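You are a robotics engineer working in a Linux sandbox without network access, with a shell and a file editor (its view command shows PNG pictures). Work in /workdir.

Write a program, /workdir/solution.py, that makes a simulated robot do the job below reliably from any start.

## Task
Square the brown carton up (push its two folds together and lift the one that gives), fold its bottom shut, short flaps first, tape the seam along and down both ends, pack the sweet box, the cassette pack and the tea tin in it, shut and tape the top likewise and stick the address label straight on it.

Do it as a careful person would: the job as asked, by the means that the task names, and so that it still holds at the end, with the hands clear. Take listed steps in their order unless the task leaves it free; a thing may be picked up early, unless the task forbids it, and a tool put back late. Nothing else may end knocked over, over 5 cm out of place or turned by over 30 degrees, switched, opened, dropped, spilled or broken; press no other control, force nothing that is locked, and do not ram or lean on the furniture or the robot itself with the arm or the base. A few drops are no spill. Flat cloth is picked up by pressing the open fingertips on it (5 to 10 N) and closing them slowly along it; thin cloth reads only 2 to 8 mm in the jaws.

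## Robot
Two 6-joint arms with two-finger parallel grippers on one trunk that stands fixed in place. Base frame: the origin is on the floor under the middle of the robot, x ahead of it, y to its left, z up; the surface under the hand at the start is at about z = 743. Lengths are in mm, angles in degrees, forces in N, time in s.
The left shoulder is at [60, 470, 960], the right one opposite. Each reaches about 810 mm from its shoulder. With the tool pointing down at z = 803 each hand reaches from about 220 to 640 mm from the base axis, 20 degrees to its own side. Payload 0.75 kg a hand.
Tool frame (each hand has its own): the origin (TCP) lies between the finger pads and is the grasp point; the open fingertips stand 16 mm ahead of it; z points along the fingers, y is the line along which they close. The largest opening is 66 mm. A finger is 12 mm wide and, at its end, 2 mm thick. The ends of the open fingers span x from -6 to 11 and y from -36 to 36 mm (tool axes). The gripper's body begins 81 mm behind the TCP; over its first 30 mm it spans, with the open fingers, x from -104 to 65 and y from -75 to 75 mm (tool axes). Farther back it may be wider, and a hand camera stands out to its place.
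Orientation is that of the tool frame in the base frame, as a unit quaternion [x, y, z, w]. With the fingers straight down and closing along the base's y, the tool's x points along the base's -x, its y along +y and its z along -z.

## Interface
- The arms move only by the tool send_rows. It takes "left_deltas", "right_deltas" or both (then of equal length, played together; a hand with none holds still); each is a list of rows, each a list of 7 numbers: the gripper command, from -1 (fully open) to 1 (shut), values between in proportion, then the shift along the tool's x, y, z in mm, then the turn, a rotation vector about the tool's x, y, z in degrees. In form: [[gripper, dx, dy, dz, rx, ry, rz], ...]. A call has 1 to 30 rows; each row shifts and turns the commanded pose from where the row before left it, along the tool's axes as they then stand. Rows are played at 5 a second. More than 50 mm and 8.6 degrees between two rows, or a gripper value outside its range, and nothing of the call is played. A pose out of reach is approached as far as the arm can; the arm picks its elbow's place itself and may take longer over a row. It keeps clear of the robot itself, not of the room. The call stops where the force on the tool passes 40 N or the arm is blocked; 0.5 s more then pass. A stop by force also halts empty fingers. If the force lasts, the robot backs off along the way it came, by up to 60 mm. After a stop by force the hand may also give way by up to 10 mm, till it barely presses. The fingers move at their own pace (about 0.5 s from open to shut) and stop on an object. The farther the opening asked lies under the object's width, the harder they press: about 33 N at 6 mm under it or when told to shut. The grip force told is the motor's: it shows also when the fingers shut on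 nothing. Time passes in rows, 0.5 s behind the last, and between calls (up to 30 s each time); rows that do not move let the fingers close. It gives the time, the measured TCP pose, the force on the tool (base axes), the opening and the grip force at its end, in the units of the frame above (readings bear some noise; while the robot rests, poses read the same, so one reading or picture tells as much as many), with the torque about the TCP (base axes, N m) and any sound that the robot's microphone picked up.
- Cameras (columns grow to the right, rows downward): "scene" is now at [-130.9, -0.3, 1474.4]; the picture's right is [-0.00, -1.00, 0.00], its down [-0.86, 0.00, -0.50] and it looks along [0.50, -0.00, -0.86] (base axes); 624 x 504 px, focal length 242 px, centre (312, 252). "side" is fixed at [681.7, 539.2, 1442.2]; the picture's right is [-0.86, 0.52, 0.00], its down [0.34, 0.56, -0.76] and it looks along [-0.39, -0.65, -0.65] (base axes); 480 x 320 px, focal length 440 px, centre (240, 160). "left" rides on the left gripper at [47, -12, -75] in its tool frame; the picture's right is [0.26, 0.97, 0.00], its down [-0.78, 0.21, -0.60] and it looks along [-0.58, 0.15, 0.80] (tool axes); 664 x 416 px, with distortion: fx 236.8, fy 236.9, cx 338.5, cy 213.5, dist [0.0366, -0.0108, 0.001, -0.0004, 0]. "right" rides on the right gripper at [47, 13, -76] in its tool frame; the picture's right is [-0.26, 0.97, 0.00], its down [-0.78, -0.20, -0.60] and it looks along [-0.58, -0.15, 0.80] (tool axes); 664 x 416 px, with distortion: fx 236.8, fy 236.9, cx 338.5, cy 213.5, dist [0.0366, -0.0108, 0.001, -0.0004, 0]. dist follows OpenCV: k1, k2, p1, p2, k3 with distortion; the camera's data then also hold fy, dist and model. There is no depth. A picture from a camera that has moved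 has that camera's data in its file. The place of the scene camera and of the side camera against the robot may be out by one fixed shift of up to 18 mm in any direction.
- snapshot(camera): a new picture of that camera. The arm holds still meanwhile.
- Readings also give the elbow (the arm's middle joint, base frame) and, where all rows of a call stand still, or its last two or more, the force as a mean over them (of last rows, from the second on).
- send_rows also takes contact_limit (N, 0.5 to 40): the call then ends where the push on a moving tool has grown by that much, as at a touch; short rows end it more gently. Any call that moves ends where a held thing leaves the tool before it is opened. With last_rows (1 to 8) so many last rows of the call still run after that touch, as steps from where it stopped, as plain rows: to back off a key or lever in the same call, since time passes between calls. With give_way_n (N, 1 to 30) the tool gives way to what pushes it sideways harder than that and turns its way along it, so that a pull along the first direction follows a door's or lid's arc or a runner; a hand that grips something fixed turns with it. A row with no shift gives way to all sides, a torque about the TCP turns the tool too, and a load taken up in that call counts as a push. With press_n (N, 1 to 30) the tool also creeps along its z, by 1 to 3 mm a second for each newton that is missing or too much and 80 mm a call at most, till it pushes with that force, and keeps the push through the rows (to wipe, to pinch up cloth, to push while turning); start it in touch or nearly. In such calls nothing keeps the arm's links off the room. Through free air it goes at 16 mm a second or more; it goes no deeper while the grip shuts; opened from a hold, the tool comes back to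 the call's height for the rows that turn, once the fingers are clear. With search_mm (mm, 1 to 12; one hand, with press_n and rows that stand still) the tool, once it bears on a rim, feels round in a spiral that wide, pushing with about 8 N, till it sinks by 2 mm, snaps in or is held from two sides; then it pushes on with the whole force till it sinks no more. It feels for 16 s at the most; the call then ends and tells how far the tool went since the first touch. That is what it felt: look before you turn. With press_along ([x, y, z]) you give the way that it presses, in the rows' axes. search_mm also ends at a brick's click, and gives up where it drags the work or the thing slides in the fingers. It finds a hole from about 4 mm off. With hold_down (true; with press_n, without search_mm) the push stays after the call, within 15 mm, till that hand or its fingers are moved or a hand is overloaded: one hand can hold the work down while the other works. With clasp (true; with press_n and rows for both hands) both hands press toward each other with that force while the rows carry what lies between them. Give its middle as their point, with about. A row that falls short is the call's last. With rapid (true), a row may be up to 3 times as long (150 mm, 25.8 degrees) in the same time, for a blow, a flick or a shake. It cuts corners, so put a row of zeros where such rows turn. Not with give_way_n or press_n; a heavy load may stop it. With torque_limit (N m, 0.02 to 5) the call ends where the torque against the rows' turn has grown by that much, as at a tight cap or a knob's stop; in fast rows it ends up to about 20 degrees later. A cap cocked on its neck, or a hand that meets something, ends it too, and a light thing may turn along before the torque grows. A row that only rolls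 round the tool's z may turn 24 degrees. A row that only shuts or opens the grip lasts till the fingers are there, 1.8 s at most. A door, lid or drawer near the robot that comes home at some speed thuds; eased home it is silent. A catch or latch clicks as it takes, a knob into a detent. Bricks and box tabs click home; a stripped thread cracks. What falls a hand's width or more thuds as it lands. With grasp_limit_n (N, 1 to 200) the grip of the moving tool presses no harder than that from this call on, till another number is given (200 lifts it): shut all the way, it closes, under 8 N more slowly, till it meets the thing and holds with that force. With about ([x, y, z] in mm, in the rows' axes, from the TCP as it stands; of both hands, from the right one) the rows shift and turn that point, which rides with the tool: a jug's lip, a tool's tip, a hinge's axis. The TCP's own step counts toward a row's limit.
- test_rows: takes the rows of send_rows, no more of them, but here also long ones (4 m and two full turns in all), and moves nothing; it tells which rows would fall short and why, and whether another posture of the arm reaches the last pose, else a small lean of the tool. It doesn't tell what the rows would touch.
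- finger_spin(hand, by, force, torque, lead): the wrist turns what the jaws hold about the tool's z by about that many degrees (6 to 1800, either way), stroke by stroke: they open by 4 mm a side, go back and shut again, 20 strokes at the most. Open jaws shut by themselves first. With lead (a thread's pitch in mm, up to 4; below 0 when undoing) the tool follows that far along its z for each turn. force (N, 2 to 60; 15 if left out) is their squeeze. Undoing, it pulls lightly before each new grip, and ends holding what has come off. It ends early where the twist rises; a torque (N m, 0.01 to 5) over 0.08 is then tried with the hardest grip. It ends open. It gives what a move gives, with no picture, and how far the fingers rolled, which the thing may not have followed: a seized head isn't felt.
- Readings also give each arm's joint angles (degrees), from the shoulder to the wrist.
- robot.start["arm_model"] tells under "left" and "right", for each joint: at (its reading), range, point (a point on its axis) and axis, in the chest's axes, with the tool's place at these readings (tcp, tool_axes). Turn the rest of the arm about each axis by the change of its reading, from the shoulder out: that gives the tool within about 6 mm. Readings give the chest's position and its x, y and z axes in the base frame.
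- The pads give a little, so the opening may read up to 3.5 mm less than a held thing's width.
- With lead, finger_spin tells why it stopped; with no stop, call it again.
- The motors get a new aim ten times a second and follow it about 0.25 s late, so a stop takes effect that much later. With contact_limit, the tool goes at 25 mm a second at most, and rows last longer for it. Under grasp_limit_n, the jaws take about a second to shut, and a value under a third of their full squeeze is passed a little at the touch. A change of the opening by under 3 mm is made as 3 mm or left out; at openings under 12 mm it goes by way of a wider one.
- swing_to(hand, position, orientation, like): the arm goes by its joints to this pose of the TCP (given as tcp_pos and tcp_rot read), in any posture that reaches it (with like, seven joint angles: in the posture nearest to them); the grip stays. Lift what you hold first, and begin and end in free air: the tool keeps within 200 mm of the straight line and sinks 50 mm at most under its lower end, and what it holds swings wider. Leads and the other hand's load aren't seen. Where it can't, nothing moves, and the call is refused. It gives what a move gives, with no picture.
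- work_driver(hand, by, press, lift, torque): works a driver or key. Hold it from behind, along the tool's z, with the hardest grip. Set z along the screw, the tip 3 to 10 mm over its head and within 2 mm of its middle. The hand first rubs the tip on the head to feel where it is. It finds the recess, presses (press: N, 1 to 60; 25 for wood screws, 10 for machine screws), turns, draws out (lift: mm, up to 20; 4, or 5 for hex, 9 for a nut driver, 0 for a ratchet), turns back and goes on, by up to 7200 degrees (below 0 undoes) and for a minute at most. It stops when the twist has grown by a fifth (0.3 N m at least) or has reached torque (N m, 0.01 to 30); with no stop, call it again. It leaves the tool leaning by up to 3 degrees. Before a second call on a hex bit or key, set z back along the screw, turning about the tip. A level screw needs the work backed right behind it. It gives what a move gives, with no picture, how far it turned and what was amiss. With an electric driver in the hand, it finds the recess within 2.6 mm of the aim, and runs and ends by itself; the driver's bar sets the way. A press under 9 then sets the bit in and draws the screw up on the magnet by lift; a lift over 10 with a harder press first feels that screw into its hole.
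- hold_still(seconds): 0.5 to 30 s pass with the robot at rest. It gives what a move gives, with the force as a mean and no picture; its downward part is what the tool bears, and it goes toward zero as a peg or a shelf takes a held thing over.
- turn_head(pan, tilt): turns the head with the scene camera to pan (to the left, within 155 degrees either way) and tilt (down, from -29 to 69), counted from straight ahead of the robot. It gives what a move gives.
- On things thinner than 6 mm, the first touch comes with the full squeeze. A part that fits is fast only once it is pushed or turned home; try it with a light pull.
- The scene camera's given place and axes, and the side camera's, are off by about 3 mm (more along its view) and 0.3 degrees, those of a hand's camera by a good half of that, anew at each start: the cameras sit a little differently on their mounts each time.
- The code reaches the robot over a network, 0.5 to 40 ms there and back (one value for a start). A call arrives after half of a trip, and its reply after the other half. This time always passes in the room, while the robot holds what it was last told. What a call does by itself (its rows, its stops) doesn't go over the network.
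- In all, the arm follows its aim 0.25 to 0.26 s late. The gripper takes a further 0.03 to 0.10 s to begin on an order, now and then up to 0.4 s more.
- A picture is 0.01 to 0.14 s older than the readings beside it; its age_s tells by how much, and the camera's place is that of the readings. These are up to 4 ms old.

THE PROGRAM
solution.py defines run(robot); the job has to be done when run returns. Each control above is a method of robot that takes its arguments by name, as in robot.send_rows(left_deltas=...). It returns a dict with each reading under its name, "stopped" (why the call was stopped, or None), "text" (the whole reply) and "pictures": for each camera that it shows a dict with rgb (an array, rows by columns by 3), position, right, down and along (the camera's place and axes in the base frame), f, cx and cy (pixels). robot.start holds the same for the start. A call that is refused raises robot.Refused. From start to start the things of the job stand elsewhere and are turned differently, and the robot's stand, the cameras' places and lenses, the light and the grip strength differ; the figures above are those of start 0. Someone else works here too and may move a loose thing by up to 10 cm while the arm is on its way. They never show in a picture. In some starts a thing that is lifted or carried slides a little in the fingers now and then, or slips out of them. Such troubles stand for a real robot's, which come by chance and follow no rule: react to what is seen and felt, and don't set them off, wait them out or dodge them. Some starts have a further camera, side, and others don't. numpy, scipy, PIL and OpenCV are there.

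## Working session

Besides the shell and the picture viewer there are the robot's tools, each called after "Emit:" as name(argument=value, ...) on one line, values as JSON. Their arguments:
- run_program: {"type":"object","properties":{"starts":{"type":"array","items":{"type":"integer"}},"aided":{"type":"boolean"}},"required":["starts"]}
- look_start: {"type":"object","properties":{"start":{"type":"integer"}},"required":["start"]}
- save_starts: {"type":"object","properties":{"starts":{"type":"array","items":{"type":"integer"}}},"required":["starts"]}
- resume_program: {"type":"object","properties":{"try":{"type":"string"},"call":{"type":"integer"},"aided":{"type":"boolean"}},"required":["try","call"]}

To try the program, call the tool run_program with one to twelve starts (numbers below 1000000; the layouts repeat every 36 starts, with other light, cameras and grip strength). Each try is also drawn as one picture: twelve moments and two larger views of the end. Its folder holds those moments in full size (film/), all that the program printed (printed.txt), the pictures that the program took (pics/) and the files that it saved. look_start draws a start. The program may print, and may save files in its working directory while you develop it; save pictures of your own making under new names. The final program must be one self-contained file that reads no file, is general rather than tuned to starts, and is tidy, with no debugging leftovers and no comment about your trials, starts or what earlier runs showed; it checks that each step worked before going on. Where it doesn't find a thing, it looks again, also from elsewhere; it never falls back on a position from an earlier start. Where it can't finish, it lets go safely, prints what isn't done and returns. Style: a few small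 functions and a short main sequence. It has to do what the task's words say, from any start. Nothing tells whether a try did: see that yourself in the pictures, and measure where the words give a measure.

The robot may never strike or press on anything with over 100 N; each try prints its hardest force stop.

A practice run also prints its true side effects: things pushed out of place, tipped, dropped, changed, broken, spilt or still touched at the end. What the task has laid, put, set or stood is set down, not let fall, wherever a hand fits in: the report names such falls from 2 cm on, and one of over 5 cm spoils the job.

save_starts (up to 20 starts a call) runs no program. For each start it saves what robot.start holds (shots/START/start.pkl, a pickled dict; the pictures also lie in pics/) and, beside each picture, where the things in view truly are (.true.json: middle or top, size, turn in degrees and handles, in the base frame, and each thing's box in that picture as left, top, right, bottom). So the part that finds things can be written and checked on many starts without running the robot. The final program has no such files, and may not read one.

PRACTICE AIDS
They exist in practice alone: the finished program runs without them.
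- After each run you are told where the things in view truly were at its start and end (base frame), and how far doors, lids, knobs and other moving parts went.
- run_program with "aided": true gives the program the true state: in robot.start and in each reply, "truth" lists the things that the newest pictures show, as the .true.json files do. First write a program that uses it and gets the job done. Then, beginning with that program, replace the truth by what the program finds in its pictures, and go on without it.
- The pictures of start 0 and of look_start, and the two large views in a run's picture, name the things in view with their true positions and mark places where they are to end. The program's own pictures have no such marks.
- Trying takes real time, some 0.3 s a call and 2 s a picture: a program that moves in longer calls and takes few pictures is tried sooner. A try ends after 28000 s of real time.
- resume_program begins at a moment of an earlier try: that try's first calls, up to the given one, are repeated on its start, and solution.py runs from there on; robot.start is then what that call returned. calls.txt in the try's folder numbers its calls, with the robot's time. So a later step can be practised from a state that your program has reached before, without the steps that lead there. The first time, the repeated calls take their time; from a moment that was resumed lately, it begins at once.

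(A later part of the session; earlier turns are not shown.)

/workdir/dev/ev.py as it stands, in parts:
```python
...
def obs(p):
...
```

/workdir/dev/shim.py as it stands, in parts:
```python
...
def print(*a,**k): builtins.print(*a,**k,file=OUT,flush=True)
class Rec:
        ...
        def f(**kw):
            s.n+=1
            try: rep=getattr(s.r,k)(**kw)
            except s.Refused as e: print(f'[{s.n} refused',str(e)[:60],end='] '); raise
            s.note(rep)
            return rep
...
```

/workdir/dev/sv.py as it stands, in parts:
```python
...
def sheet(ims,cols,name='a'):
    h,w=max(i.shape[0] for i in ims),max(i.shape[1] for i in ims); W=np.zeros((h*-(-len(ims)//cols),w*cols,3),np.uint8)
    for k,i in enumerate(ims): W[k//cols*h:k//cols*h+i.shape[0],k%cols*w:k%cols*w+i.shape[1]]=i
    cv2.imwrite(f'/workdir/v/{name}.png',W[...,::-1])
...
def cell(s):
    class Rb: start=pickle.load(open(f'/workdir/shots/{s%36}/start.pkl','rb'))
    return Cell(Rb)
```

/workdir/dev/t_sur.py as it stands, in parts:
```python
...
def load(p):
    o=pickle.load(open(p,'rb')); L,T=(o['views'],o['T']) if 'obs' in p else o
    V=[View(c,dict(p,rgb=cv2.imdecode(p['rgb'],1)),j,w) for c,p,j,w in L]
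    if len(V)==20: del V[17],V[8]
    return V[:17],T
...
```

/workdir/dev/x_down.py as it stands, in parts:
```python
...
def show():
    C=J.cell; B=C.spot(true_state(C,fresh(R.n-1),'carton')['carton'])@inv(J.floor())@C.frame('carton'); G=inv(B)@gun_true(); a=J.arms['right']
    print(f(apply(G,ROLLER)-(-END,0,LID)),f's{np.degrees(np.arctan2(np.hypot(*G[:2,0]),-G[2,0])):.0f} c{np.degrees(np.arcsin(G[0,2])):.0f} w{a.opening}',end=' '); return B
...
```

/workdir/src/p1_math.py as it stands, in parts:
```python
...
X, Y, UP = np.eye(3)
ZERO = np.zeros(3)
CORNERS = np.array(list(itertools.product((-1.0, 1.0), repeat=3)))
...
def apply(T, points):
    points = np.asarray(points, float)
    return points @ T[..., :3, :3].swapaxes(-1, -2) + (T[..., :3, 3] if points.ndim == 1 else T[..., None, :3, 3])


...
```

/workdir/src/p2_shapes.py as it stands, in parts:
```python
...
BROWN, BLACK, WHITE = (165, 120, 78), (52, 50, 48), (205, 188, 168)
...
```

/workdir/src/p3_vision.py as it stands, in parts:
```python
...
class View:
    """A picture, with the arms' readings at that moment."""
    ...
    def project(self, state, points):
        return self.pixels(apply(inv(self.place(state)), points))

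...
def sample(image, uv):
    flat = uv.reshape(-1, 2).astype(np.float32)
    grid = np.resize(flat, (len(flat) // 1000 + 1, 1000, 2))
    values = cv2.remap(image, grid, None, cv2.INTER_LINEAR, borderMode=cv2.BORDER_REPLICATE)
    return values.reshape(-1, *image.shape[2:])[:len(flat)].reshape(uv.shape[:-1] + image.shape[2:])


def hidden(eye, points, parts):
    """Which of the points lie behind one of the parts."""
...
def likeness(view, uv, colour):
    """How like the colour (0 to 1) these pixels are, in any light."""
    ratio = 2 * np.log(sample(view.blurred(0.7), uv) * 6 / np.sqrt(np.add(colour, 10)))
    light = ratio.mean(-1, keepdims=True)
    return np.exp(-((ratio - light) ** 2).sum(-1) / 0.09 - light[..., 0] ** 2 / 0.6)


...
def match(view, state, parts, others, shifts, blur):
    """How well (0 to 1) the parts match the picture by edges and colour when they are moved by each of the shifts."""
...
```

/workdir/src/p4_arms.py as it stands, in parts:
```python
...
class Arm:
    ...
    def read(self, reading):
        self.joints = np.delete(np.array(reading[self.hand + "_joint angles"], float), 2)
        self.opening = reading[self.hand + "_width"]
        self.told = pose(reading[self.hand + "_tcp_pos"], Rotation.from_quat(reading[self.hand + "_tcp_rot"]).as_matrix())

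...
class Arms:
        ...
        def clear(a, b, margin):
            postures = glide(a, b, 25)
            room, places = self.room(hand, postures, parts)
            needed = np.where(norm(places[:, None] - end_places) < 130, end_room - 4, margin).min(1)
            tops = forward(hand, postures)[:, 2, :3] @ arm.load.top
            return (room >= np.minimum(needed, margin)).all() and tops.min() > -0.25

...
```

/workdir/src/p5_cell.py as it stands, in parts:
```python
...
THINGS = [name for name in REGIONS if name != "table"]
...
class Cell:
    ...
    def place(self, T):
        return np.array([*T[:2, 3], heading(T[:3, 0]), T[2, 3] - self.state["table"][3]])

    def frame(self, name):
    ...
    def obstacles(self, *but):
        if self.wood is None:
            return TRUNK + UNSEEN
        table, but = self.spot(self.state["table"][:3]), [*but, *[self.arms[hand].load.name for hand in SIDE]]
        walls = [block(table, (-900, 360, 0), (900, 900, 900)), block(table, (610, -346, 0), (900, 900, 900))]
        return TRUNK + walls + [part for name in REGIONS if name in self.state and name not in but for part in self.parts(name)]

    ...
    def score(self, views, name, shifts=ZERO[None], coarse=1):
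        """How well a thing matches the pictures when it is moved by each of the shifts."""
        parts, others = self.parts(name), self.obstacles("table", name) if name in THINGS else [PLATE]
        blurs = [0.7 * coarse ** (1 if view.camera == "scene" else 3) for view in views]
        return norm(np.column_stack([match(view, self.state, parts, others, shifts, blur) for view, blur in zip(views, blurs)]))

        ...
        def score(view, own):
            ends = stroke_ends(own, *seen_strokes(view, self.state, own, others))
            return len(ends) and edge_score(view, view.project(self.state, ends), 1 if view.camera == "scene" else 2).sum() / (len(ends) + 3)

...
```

```bash
cd /workdir && ./o2 128; cat > dev/t_col.py <<'E'
# colour of each thing in the survey's scene picture and in the hands' pictures, and its match score
exec(open('/workdir/dev/ev.py').read())
rows=[]
for d in sorted(sum([glob.glob(f'/workdir/runs/{r}_start*') for r in sys.argv[1:]],[])):
    o=pickle.load(open(d+'/obs001.pkl','rb')); C=cell(0); b=copy.deepcopy(o['after']); C.state.update(b.pop('state')); C.wood=b['wood']
    V=[View(c,dict(p,rgb=cv2.imdecode(p['rgb'],1)),j,w) for c,p,j,w in o['views']]; out=[]
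    for n in THINGS:
        parts=C.parts(n); others=C.obstacles('table',n); L={}
        for v in V:
            for part in parts:
                if part.colour and (n!='feeder' or part.colour==WHITE):
                    P=apply(part.T,.6*CORNERS*part.half); uv=v.project(C.state,P); seen=~hidden(v.place(C.state)[:3,3],P,others)&(sample(v.clear(C.state),uv)>0)
                    L.setdefault(v.camera,[]).extend(likeness(v,uv,part.colour)[seen])
        out.append([np.median(L[c]) if L.get(c) else np.nan for c in ('scene','left','right')])
    rows.append(out); m=np.array(out)
    if np.nanmin(m)<.4: print(d.split('/')[-1],*[n[:4]+f(100*r) for n,r in zip(THINGS,m) if np.nanmin(r)<.4])
print(np.nanmedian(rows,0).T)
E
OMP_NUM_THREADS=1 timeout 500 python3 dev/t_col.py 109 118 119 128
```

```text
== 128_start288
0:survey@1 tape(-13 2 5) plan 5 5:shove_gun@104 o11 tape (341 -602 -13) err (-13 2 5 0) the tape gun is not where it should be FAILED the tape gun is not where it should be shove_gun handle_gun approach [seek 0.18 (-90, -22)] [seek 0.17 (180, 2)] [seek 0.22 (180, 2)] [seek 0.20 (-90, -22)] [seek 0.20 (-90, -22)] o12 sought tape (328 -600 -8 0) None [341.0, -602.0, 761.0] -13.0 0 Not done: making room, and all that follows it (the tape gun is not to be found). cpu 127 t 345.8 
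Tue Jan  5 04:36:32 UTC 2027
109_start14 cass(73 19 32) tea (83 34 62) leaf(30 6 45)
109_start20 cass(45 91 15) leaf(34 7 17)
109_start21 cass(61 82 21) tea (90 85 34) tape(88 29 94) leaf(24 17 14)
109_start22 cass(39 61 30) tape(81 35 82) leaf(38 18 36)
109_start23 cass(74 53 12) tea (88 85 25) tape(88 35 78) leaf(49 28 24)
109_start25 swee(68 86 37) cass(30 74 3) tape(28 58 96) leaf(9 6 12)
109_start27 cass(95 49 6) tape(72 40 92) leaf(49 40 25)
109_start29 cass(61 63 14) tea (46 86 35) tape(38 36 70) leaf(30 8 31)
109_start33 cass(35 64 1) leaf(37 13 14)
109_start35 cass(76 68 1) leaf(30 16 51)
109_start40 cass(11 27 36) leaf(44 20 25)
109_start9 cass(26 28 3) tape(83 12 80) leaf(32 27 21)
118_start36 cass(77 70 13) leaf(38 20 11)
118_start37 cass(79 61 15) leaf(20 12 5)
118_start38 cass(10 63 2) leaf(65 16 44)
118_start39 cass(64 20 14) leaf(43 23 71)
118_start40 cass(15 32 36) leaf(45 19 23)
118_start41 cass(50 33 0) leaf(44 25 38)
118_start42 swee(63 51 31) cass(47 78 26) leaf(20 10 7)
118_start43 cass(93 14 32) leaf(35 36 19)
118_start44 cass(60 83 16) tape(70 30 35) leaf(31 15 49)
118_start47 cass(3 78 34) tea (23 57 60) leaf(20 14 16)
118_start48 cass(31 47 20) leaf(39 12 71)
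118_start49 leaf(41 16 40)
119_start40 cass(14 17 35) leaf(45 18 38)
119_start42 swee(62 51 31) cass(50 76 25) leaf(20 11 7)
119_start51 cass(24 82 35) tape(91 21 94) leaf(36 38 49)
119_start52 cass(24 73 47) leaf(41 13 30)
119_start53 cass(10 80 68) leaf(49 33 34)
119_start54 cass(74 18 0) leaf(35 10 31)
119_start55 cass(57 68 39) leaf(52 13 50)
119_start60 cass(24 32 14) tea (57 90 39) leaf(30 14 54)
119_start62 cass(66 30 32) leaf(40 17 76)
119_start64 cass(5 75 4) leaf(36 9 19)
119_start67 tape(82 31 94) leaf(51 37 46)
119_start68 cass(8 87 32) tape(70 24 72) leaf(45 7 25)
128_start288 cass(51 23 5) tape(11 37 18) leaf(18 5 2)
[[0.9 0.5 0.7 0.8 0.9 0.9 0.4]
 [0.8 0.6 0.8 0.5 0.9 0.9 0.2]
 [0.8 0.2 0.6 0.8 0.9 0.9 0.3]]
```

```bash
cd /workdir && cat > /tmp/v.py <<'E'
exec(open('/workdir/dev/ev.py').read())
ims=[]; n='tape gun'
o,C,V=obs('128_288/11')
for st in (C.state[n].copy(),o['true'][n]):
    C.state[n]=st; print(C.score(V,n),[match(v,C.state,C.parts(n),[],ZERO[None],.7) for v in V])
    for v in V:
        if v.camera=='scene':
            c=v.project(C.state,C.frame(n)[:3,3]+UP*20); im=show(v,C.state,C.parts(n),5,(c[0]-55,c[1]-41,c[0]+55,c[1]+41))
        else: im=show(v,C.state,C.parts(n),1)
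        ims.append(im); print(v.camera,[f(sample(v.rgb,v.project(C.state,p.T[None,:3,3]))) for p in C.parts(n)[:2]])
sheet(ims,2)
E
OMP_NUM_THREADS=1 timeout 100 python3 /tmp/v.py; cat dev/t_sur.py dev/t_loc.py
```

```text
[0.2] [array([0.2]), array([0.1])]
scene ['(143 40 18)', '(159 43 21)']
right ['(126 42 16)', '(156 45 19)']
[0.2] [array([0.2]), array([0.1])]
scene ['(152 47 28)', '(156 45 23)']
right ['(133 54 33)', '(151 52 26)']
# t_sur.py [starts] : survey on saved pictures (latest run of each start)
exec(open('/workdir/dev/ev.py').read())
def surveys():
    D={}
    for p in sorted(glob.glob('/workdir/runs/075_*/log.pkl'))+sorted(glob.glob('/workdir/runs/*/obs001.pkl')):
        if 'obs' in p and not glob.glob(p.replace('obs001','ck1')): continue
        D[int(p.split('/')[-2].split('start')[1])]=p
    return D
def load(p):
    o=pickle.load(open(p,'rb')); L,T=(o['views'],o['T']) if 'obs' in p else o
    V=[View(c,dict(p,rgb=cv2.imdecode(p['rgb'],1)),j,w) for c,p,j,w in L]
    if len(V)==20: del V[17],V[8]
    return V[:17],T
if __name__=='__main__' and 't_sur' in sys.argv[0]:
    D=surveys(); K=sorted(D); a=sys.argv[1:]
    for s in K[int(a[0][1])::2] if a[0][0]=='h' else map(int,a):
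        V,T=load(D[s]); C=cell(s); S=C.state; t0=time.time(); m=C.calibrate(V)
        E={n:err(C,T,n) for n in THINGS}
        print(s,f'met {m:.2f} dz {S["table"][3]-T["sweet box"]["foot_top_z"][0]:.0f}',f([C.score(V,n)[0] for n in THINGS],1),*[n[:4]+f(e) for n,e in E.items() if np.abs(e).max()>4.5],round(time.time()-t0),flush=True)
exec(open('/workdir/dev/ev.py').read())
import collections
S=collections.defaultdict(list); t0=time.time(); rnd=np.random.default_rng(1); D=float(sys.argv[2]); N=0
for o,C,V in allobs(sys.argv[1],'locate'):
    n=o['name']; a=rnd.uniform(0,360); C.state[n][:3]+=D*np.array([cos(a),sin(a),rnd.uniform(-.1,.1)])*rnd.uniform(.3,1); N+=1
    sc=C.track(V,n); E=errs(C,o); e=E[n]; e[2]*=n!='tea tin'
    nu=max(norm((forward(v.camera,v.joints[v.camera]+C.state[v.camera])-forward(v.camera,v.joints[v.camera]+C.errors[v.camera]))[:3,3]) for v in V[1:]) if len(V)>1 else 0
    S[n[:5]].append((norm(e[:2]),abs(e[2]),abs(E.get('square',[0])[0]),np.abs(E.get('flaps',0)).max(),nu,sc))
    if norm(e[:2])>9 or abs(e[2])>3 or np.abs(E.get('flaps',0)).max()>12 or sc<.33 or nu>6: print(o['id'],o['step'],n[:4],*map(f,E.values()),f(sc,2),f(nu))
for k,v in sorted(S.items()): print(k,len(v),f(np.median(v,0),1),f(np.max(v,0)[:5]),f(np.min(v,0)[5:],2))
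print((time.time()-t0)/N)
```

View /workdir/v/a.png

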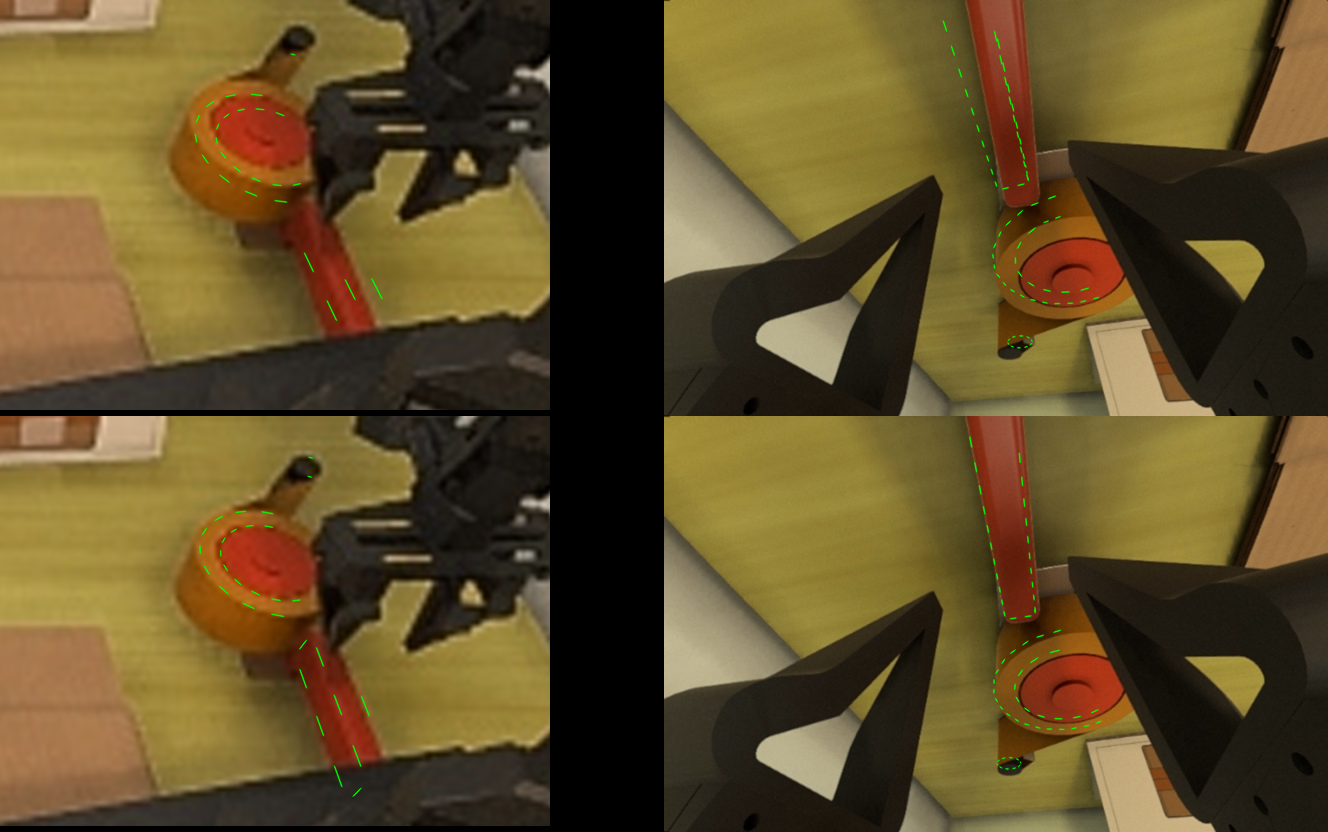

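```bash
cd /workdir && cat > dev/t_col.py <<'E'
# colour of each thing in the survey's pictures
exec(open('/workdir/dev/ev.py').read())
rows={}; D={}
for p in sorted(glob.glob('/workdir/runs/1*/obs001.pkl')):
    if glob.glob(p.replace('obs001','ck1')): D[int(p.split('/')[-2].split('start')[1])]=p
for s,p in D.items():
    o=pickle.load(open(p,'rb'))
    if o['kind']!='survey': continue
    C=cell(0); b=copy.deepcopy(o['after']); C.state.update(b.pop('state')); C.wood=b['wood']
    V=[View(c,dict(p,rgb=cv2.imdecode(p['rgb'],1)),j,w) for c,p,j,w in o['views']]
    if s==288: C.state['tape gun'][:3]=341,-602,-13
    for n in THINGS:
        parts=C.parts(n); others=C.obstacles('table',n)
        for v in V:
            for part in parts:
                if part.colour:
                    P=apply(part.T,.6*CORNERS*part.half); uv=v.project(C.state,P); seen=~hidden(v.place(C.state)[:3,3],P,others)&(sample(v.clear(C.state),uv)>0)
                    rows.setdefault((n+'/label'*(n=='feeder' and part.colour==WHITE),part.colour),{}).setdefault((s,v.camera),[]).extend(sample(v.rgb,uv)[seen])
    rows.setdefault(('wood',BROWN),{})[s,'scene']=[C.wood]
pickle.dump(rows,open('/tmp/cols.pkl','wb'))
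E
OMP_NUM_THREADS=1 timeout 500 python3 dev/t_col.py; cat > /tmp/c2.py <<'E'
import pickle,numpy as np
np.set_printoptions(precision=2,suppress=True,linewidth=200)
R=pickle.load(open('/tmp/cols.pkl','rb'))
for (n,c),D in R.items():
    M=np.array([np.median(v,0) for v in D.values() if len(v)]); print(n,len(M),c,np.median(M,0),end=' ')
    for off in (10,40):
        L=np.log(M+off); L-=L.mean(1,keepdims=True); d=((L-np.median(L,0))**2).sum(1); print('|',np.sqrt(np.linalg.eigvalsh(np.cov(L.T))[1:]),np.percentile(d,[50,95,100]),end=' ')
    print()
E
python3 /tmp/c2.py
```

```text
sweet box 138 (95, 48, 80) [98. 54. 79.] | [0.05 0.06] [0.   0.02 0.07] | [0.04 0.05] [0.   0.01 0.03] 
cassette pack 138 (45, 78, 130) [ 57.75  82.5  112.5 ] | [0.06 0.22] [0.02 0.24 0.36] | [0.04 0.17] [0.01 0.14 0.21] 
tea tin 138 (65, 105, 58) [65.  88.5 52.5] | [0.06 0.08] [0.01 0.03 0.07] | [0.04 0.06] [0.   0.01 0.03] 
tape gun 138 (175, 58, 48) [161.25  60.    50.5 ] | [0.08 0.14] [0.02 0.09 0.2 ] | [0.06 0.1 ] [0.01 0.05 0.07] 
feeder 138 (52, 50, 48) [70.   68.   65.75] | [0.04 0.07] [0.   0.02 0.22] | [0.03 0.06] [0.   0.01 0.14] 
feeder/label 138 (205, 188, 168) [201.   189.75 177.75] | [0.03 0.05] [0.   0.01 0.02] | [0.02 0.05] [0.   0.01 0.02] 
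carton 138 (165, 120, 78) [156.5 119.   76. ] | [0.04 0.06] [0.   0.02 0.04] | [0.03 0.05] [0.   0.01 0.02] 
leaflet 138 (205, 188, 168) [138.75 105.    72.25] | [0.04 0.1 ] [0.01 0.03 0.08] | [0.03 0.07] [0.   0.02 0.05] 
wood 46 (165, 120, 78) [162.  125.   81.5] | [0.05 0.08] [0.01 0.03 0.04] | [0.05 0.06] [0.   0.02 0.02] 
```

```bash
cd /workdir && python3 - <<'E'
import cv2,os,json,numpy as np
ims=[]
for s in sorted(int(d) for d in os.listdir('shots')):
    if s<36: continue
    im=cv2.imread(f'shots/{s}/pics/000_scene.png'); c=json.load(open(f'shots/{s}/pics/000_scene.json'))
    p=np.array([480,-150,745])-c['position']; z=p@c['along']; u,v=c['cx']+c['f']*(p@c['right'])/z,c['cy']+c['f']*(p@c['down'])/z
    x=cv2.resize(cv2.getRectSubPix(im,(300,190),(u,v)),(150,95),interpolation=cv2.INTER_AREA); ims.append(cv2.putText(x,str(s),(2,92),0,.35,(0,255,255),1))
ims+=[ims[0]*0]*(-len(ims)%11)
cv2.imwrite('v/a.png',np.vstack([np.hstack(ims[i:i+11]) for i in range(0,len(ims),11)]))
E
```

```text
(no output)
```

View /workdir/v/a.png

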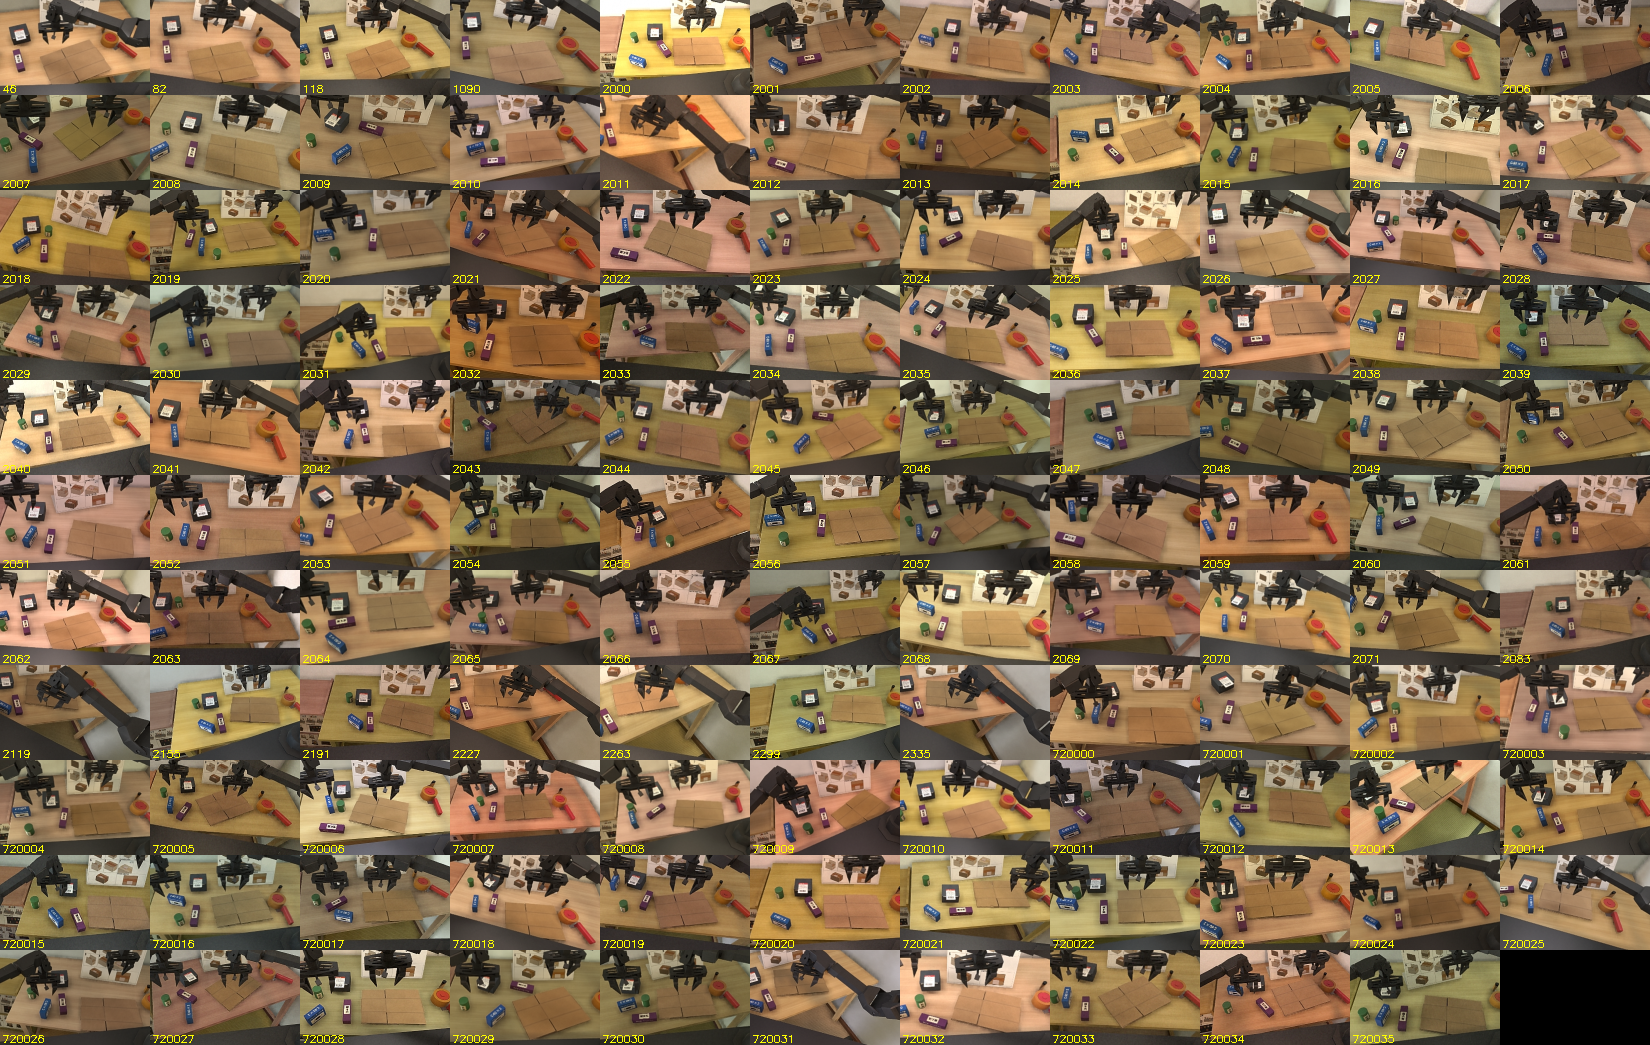

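```bash
cd /workdir && ls && wc -l src/*.py
```

```text
__pycache__
bak
dall
dev
last
mk
mk2
mk3
mkfinal
o2
old
outs
pall
pics
runs
shots
solution.py
src
start0
sur
v
   190 src/p1_math.py
   129 src/p2_shapes.py
   204 src/p3_vision.py
   274 src/p4_arms.py
   282 src/p5_cell.py
   315 src/p6_ways.py
   127 src/p7_plan.py
   371 src/p8_steps.py
    40 src/p9_main.py
  1932 total
```

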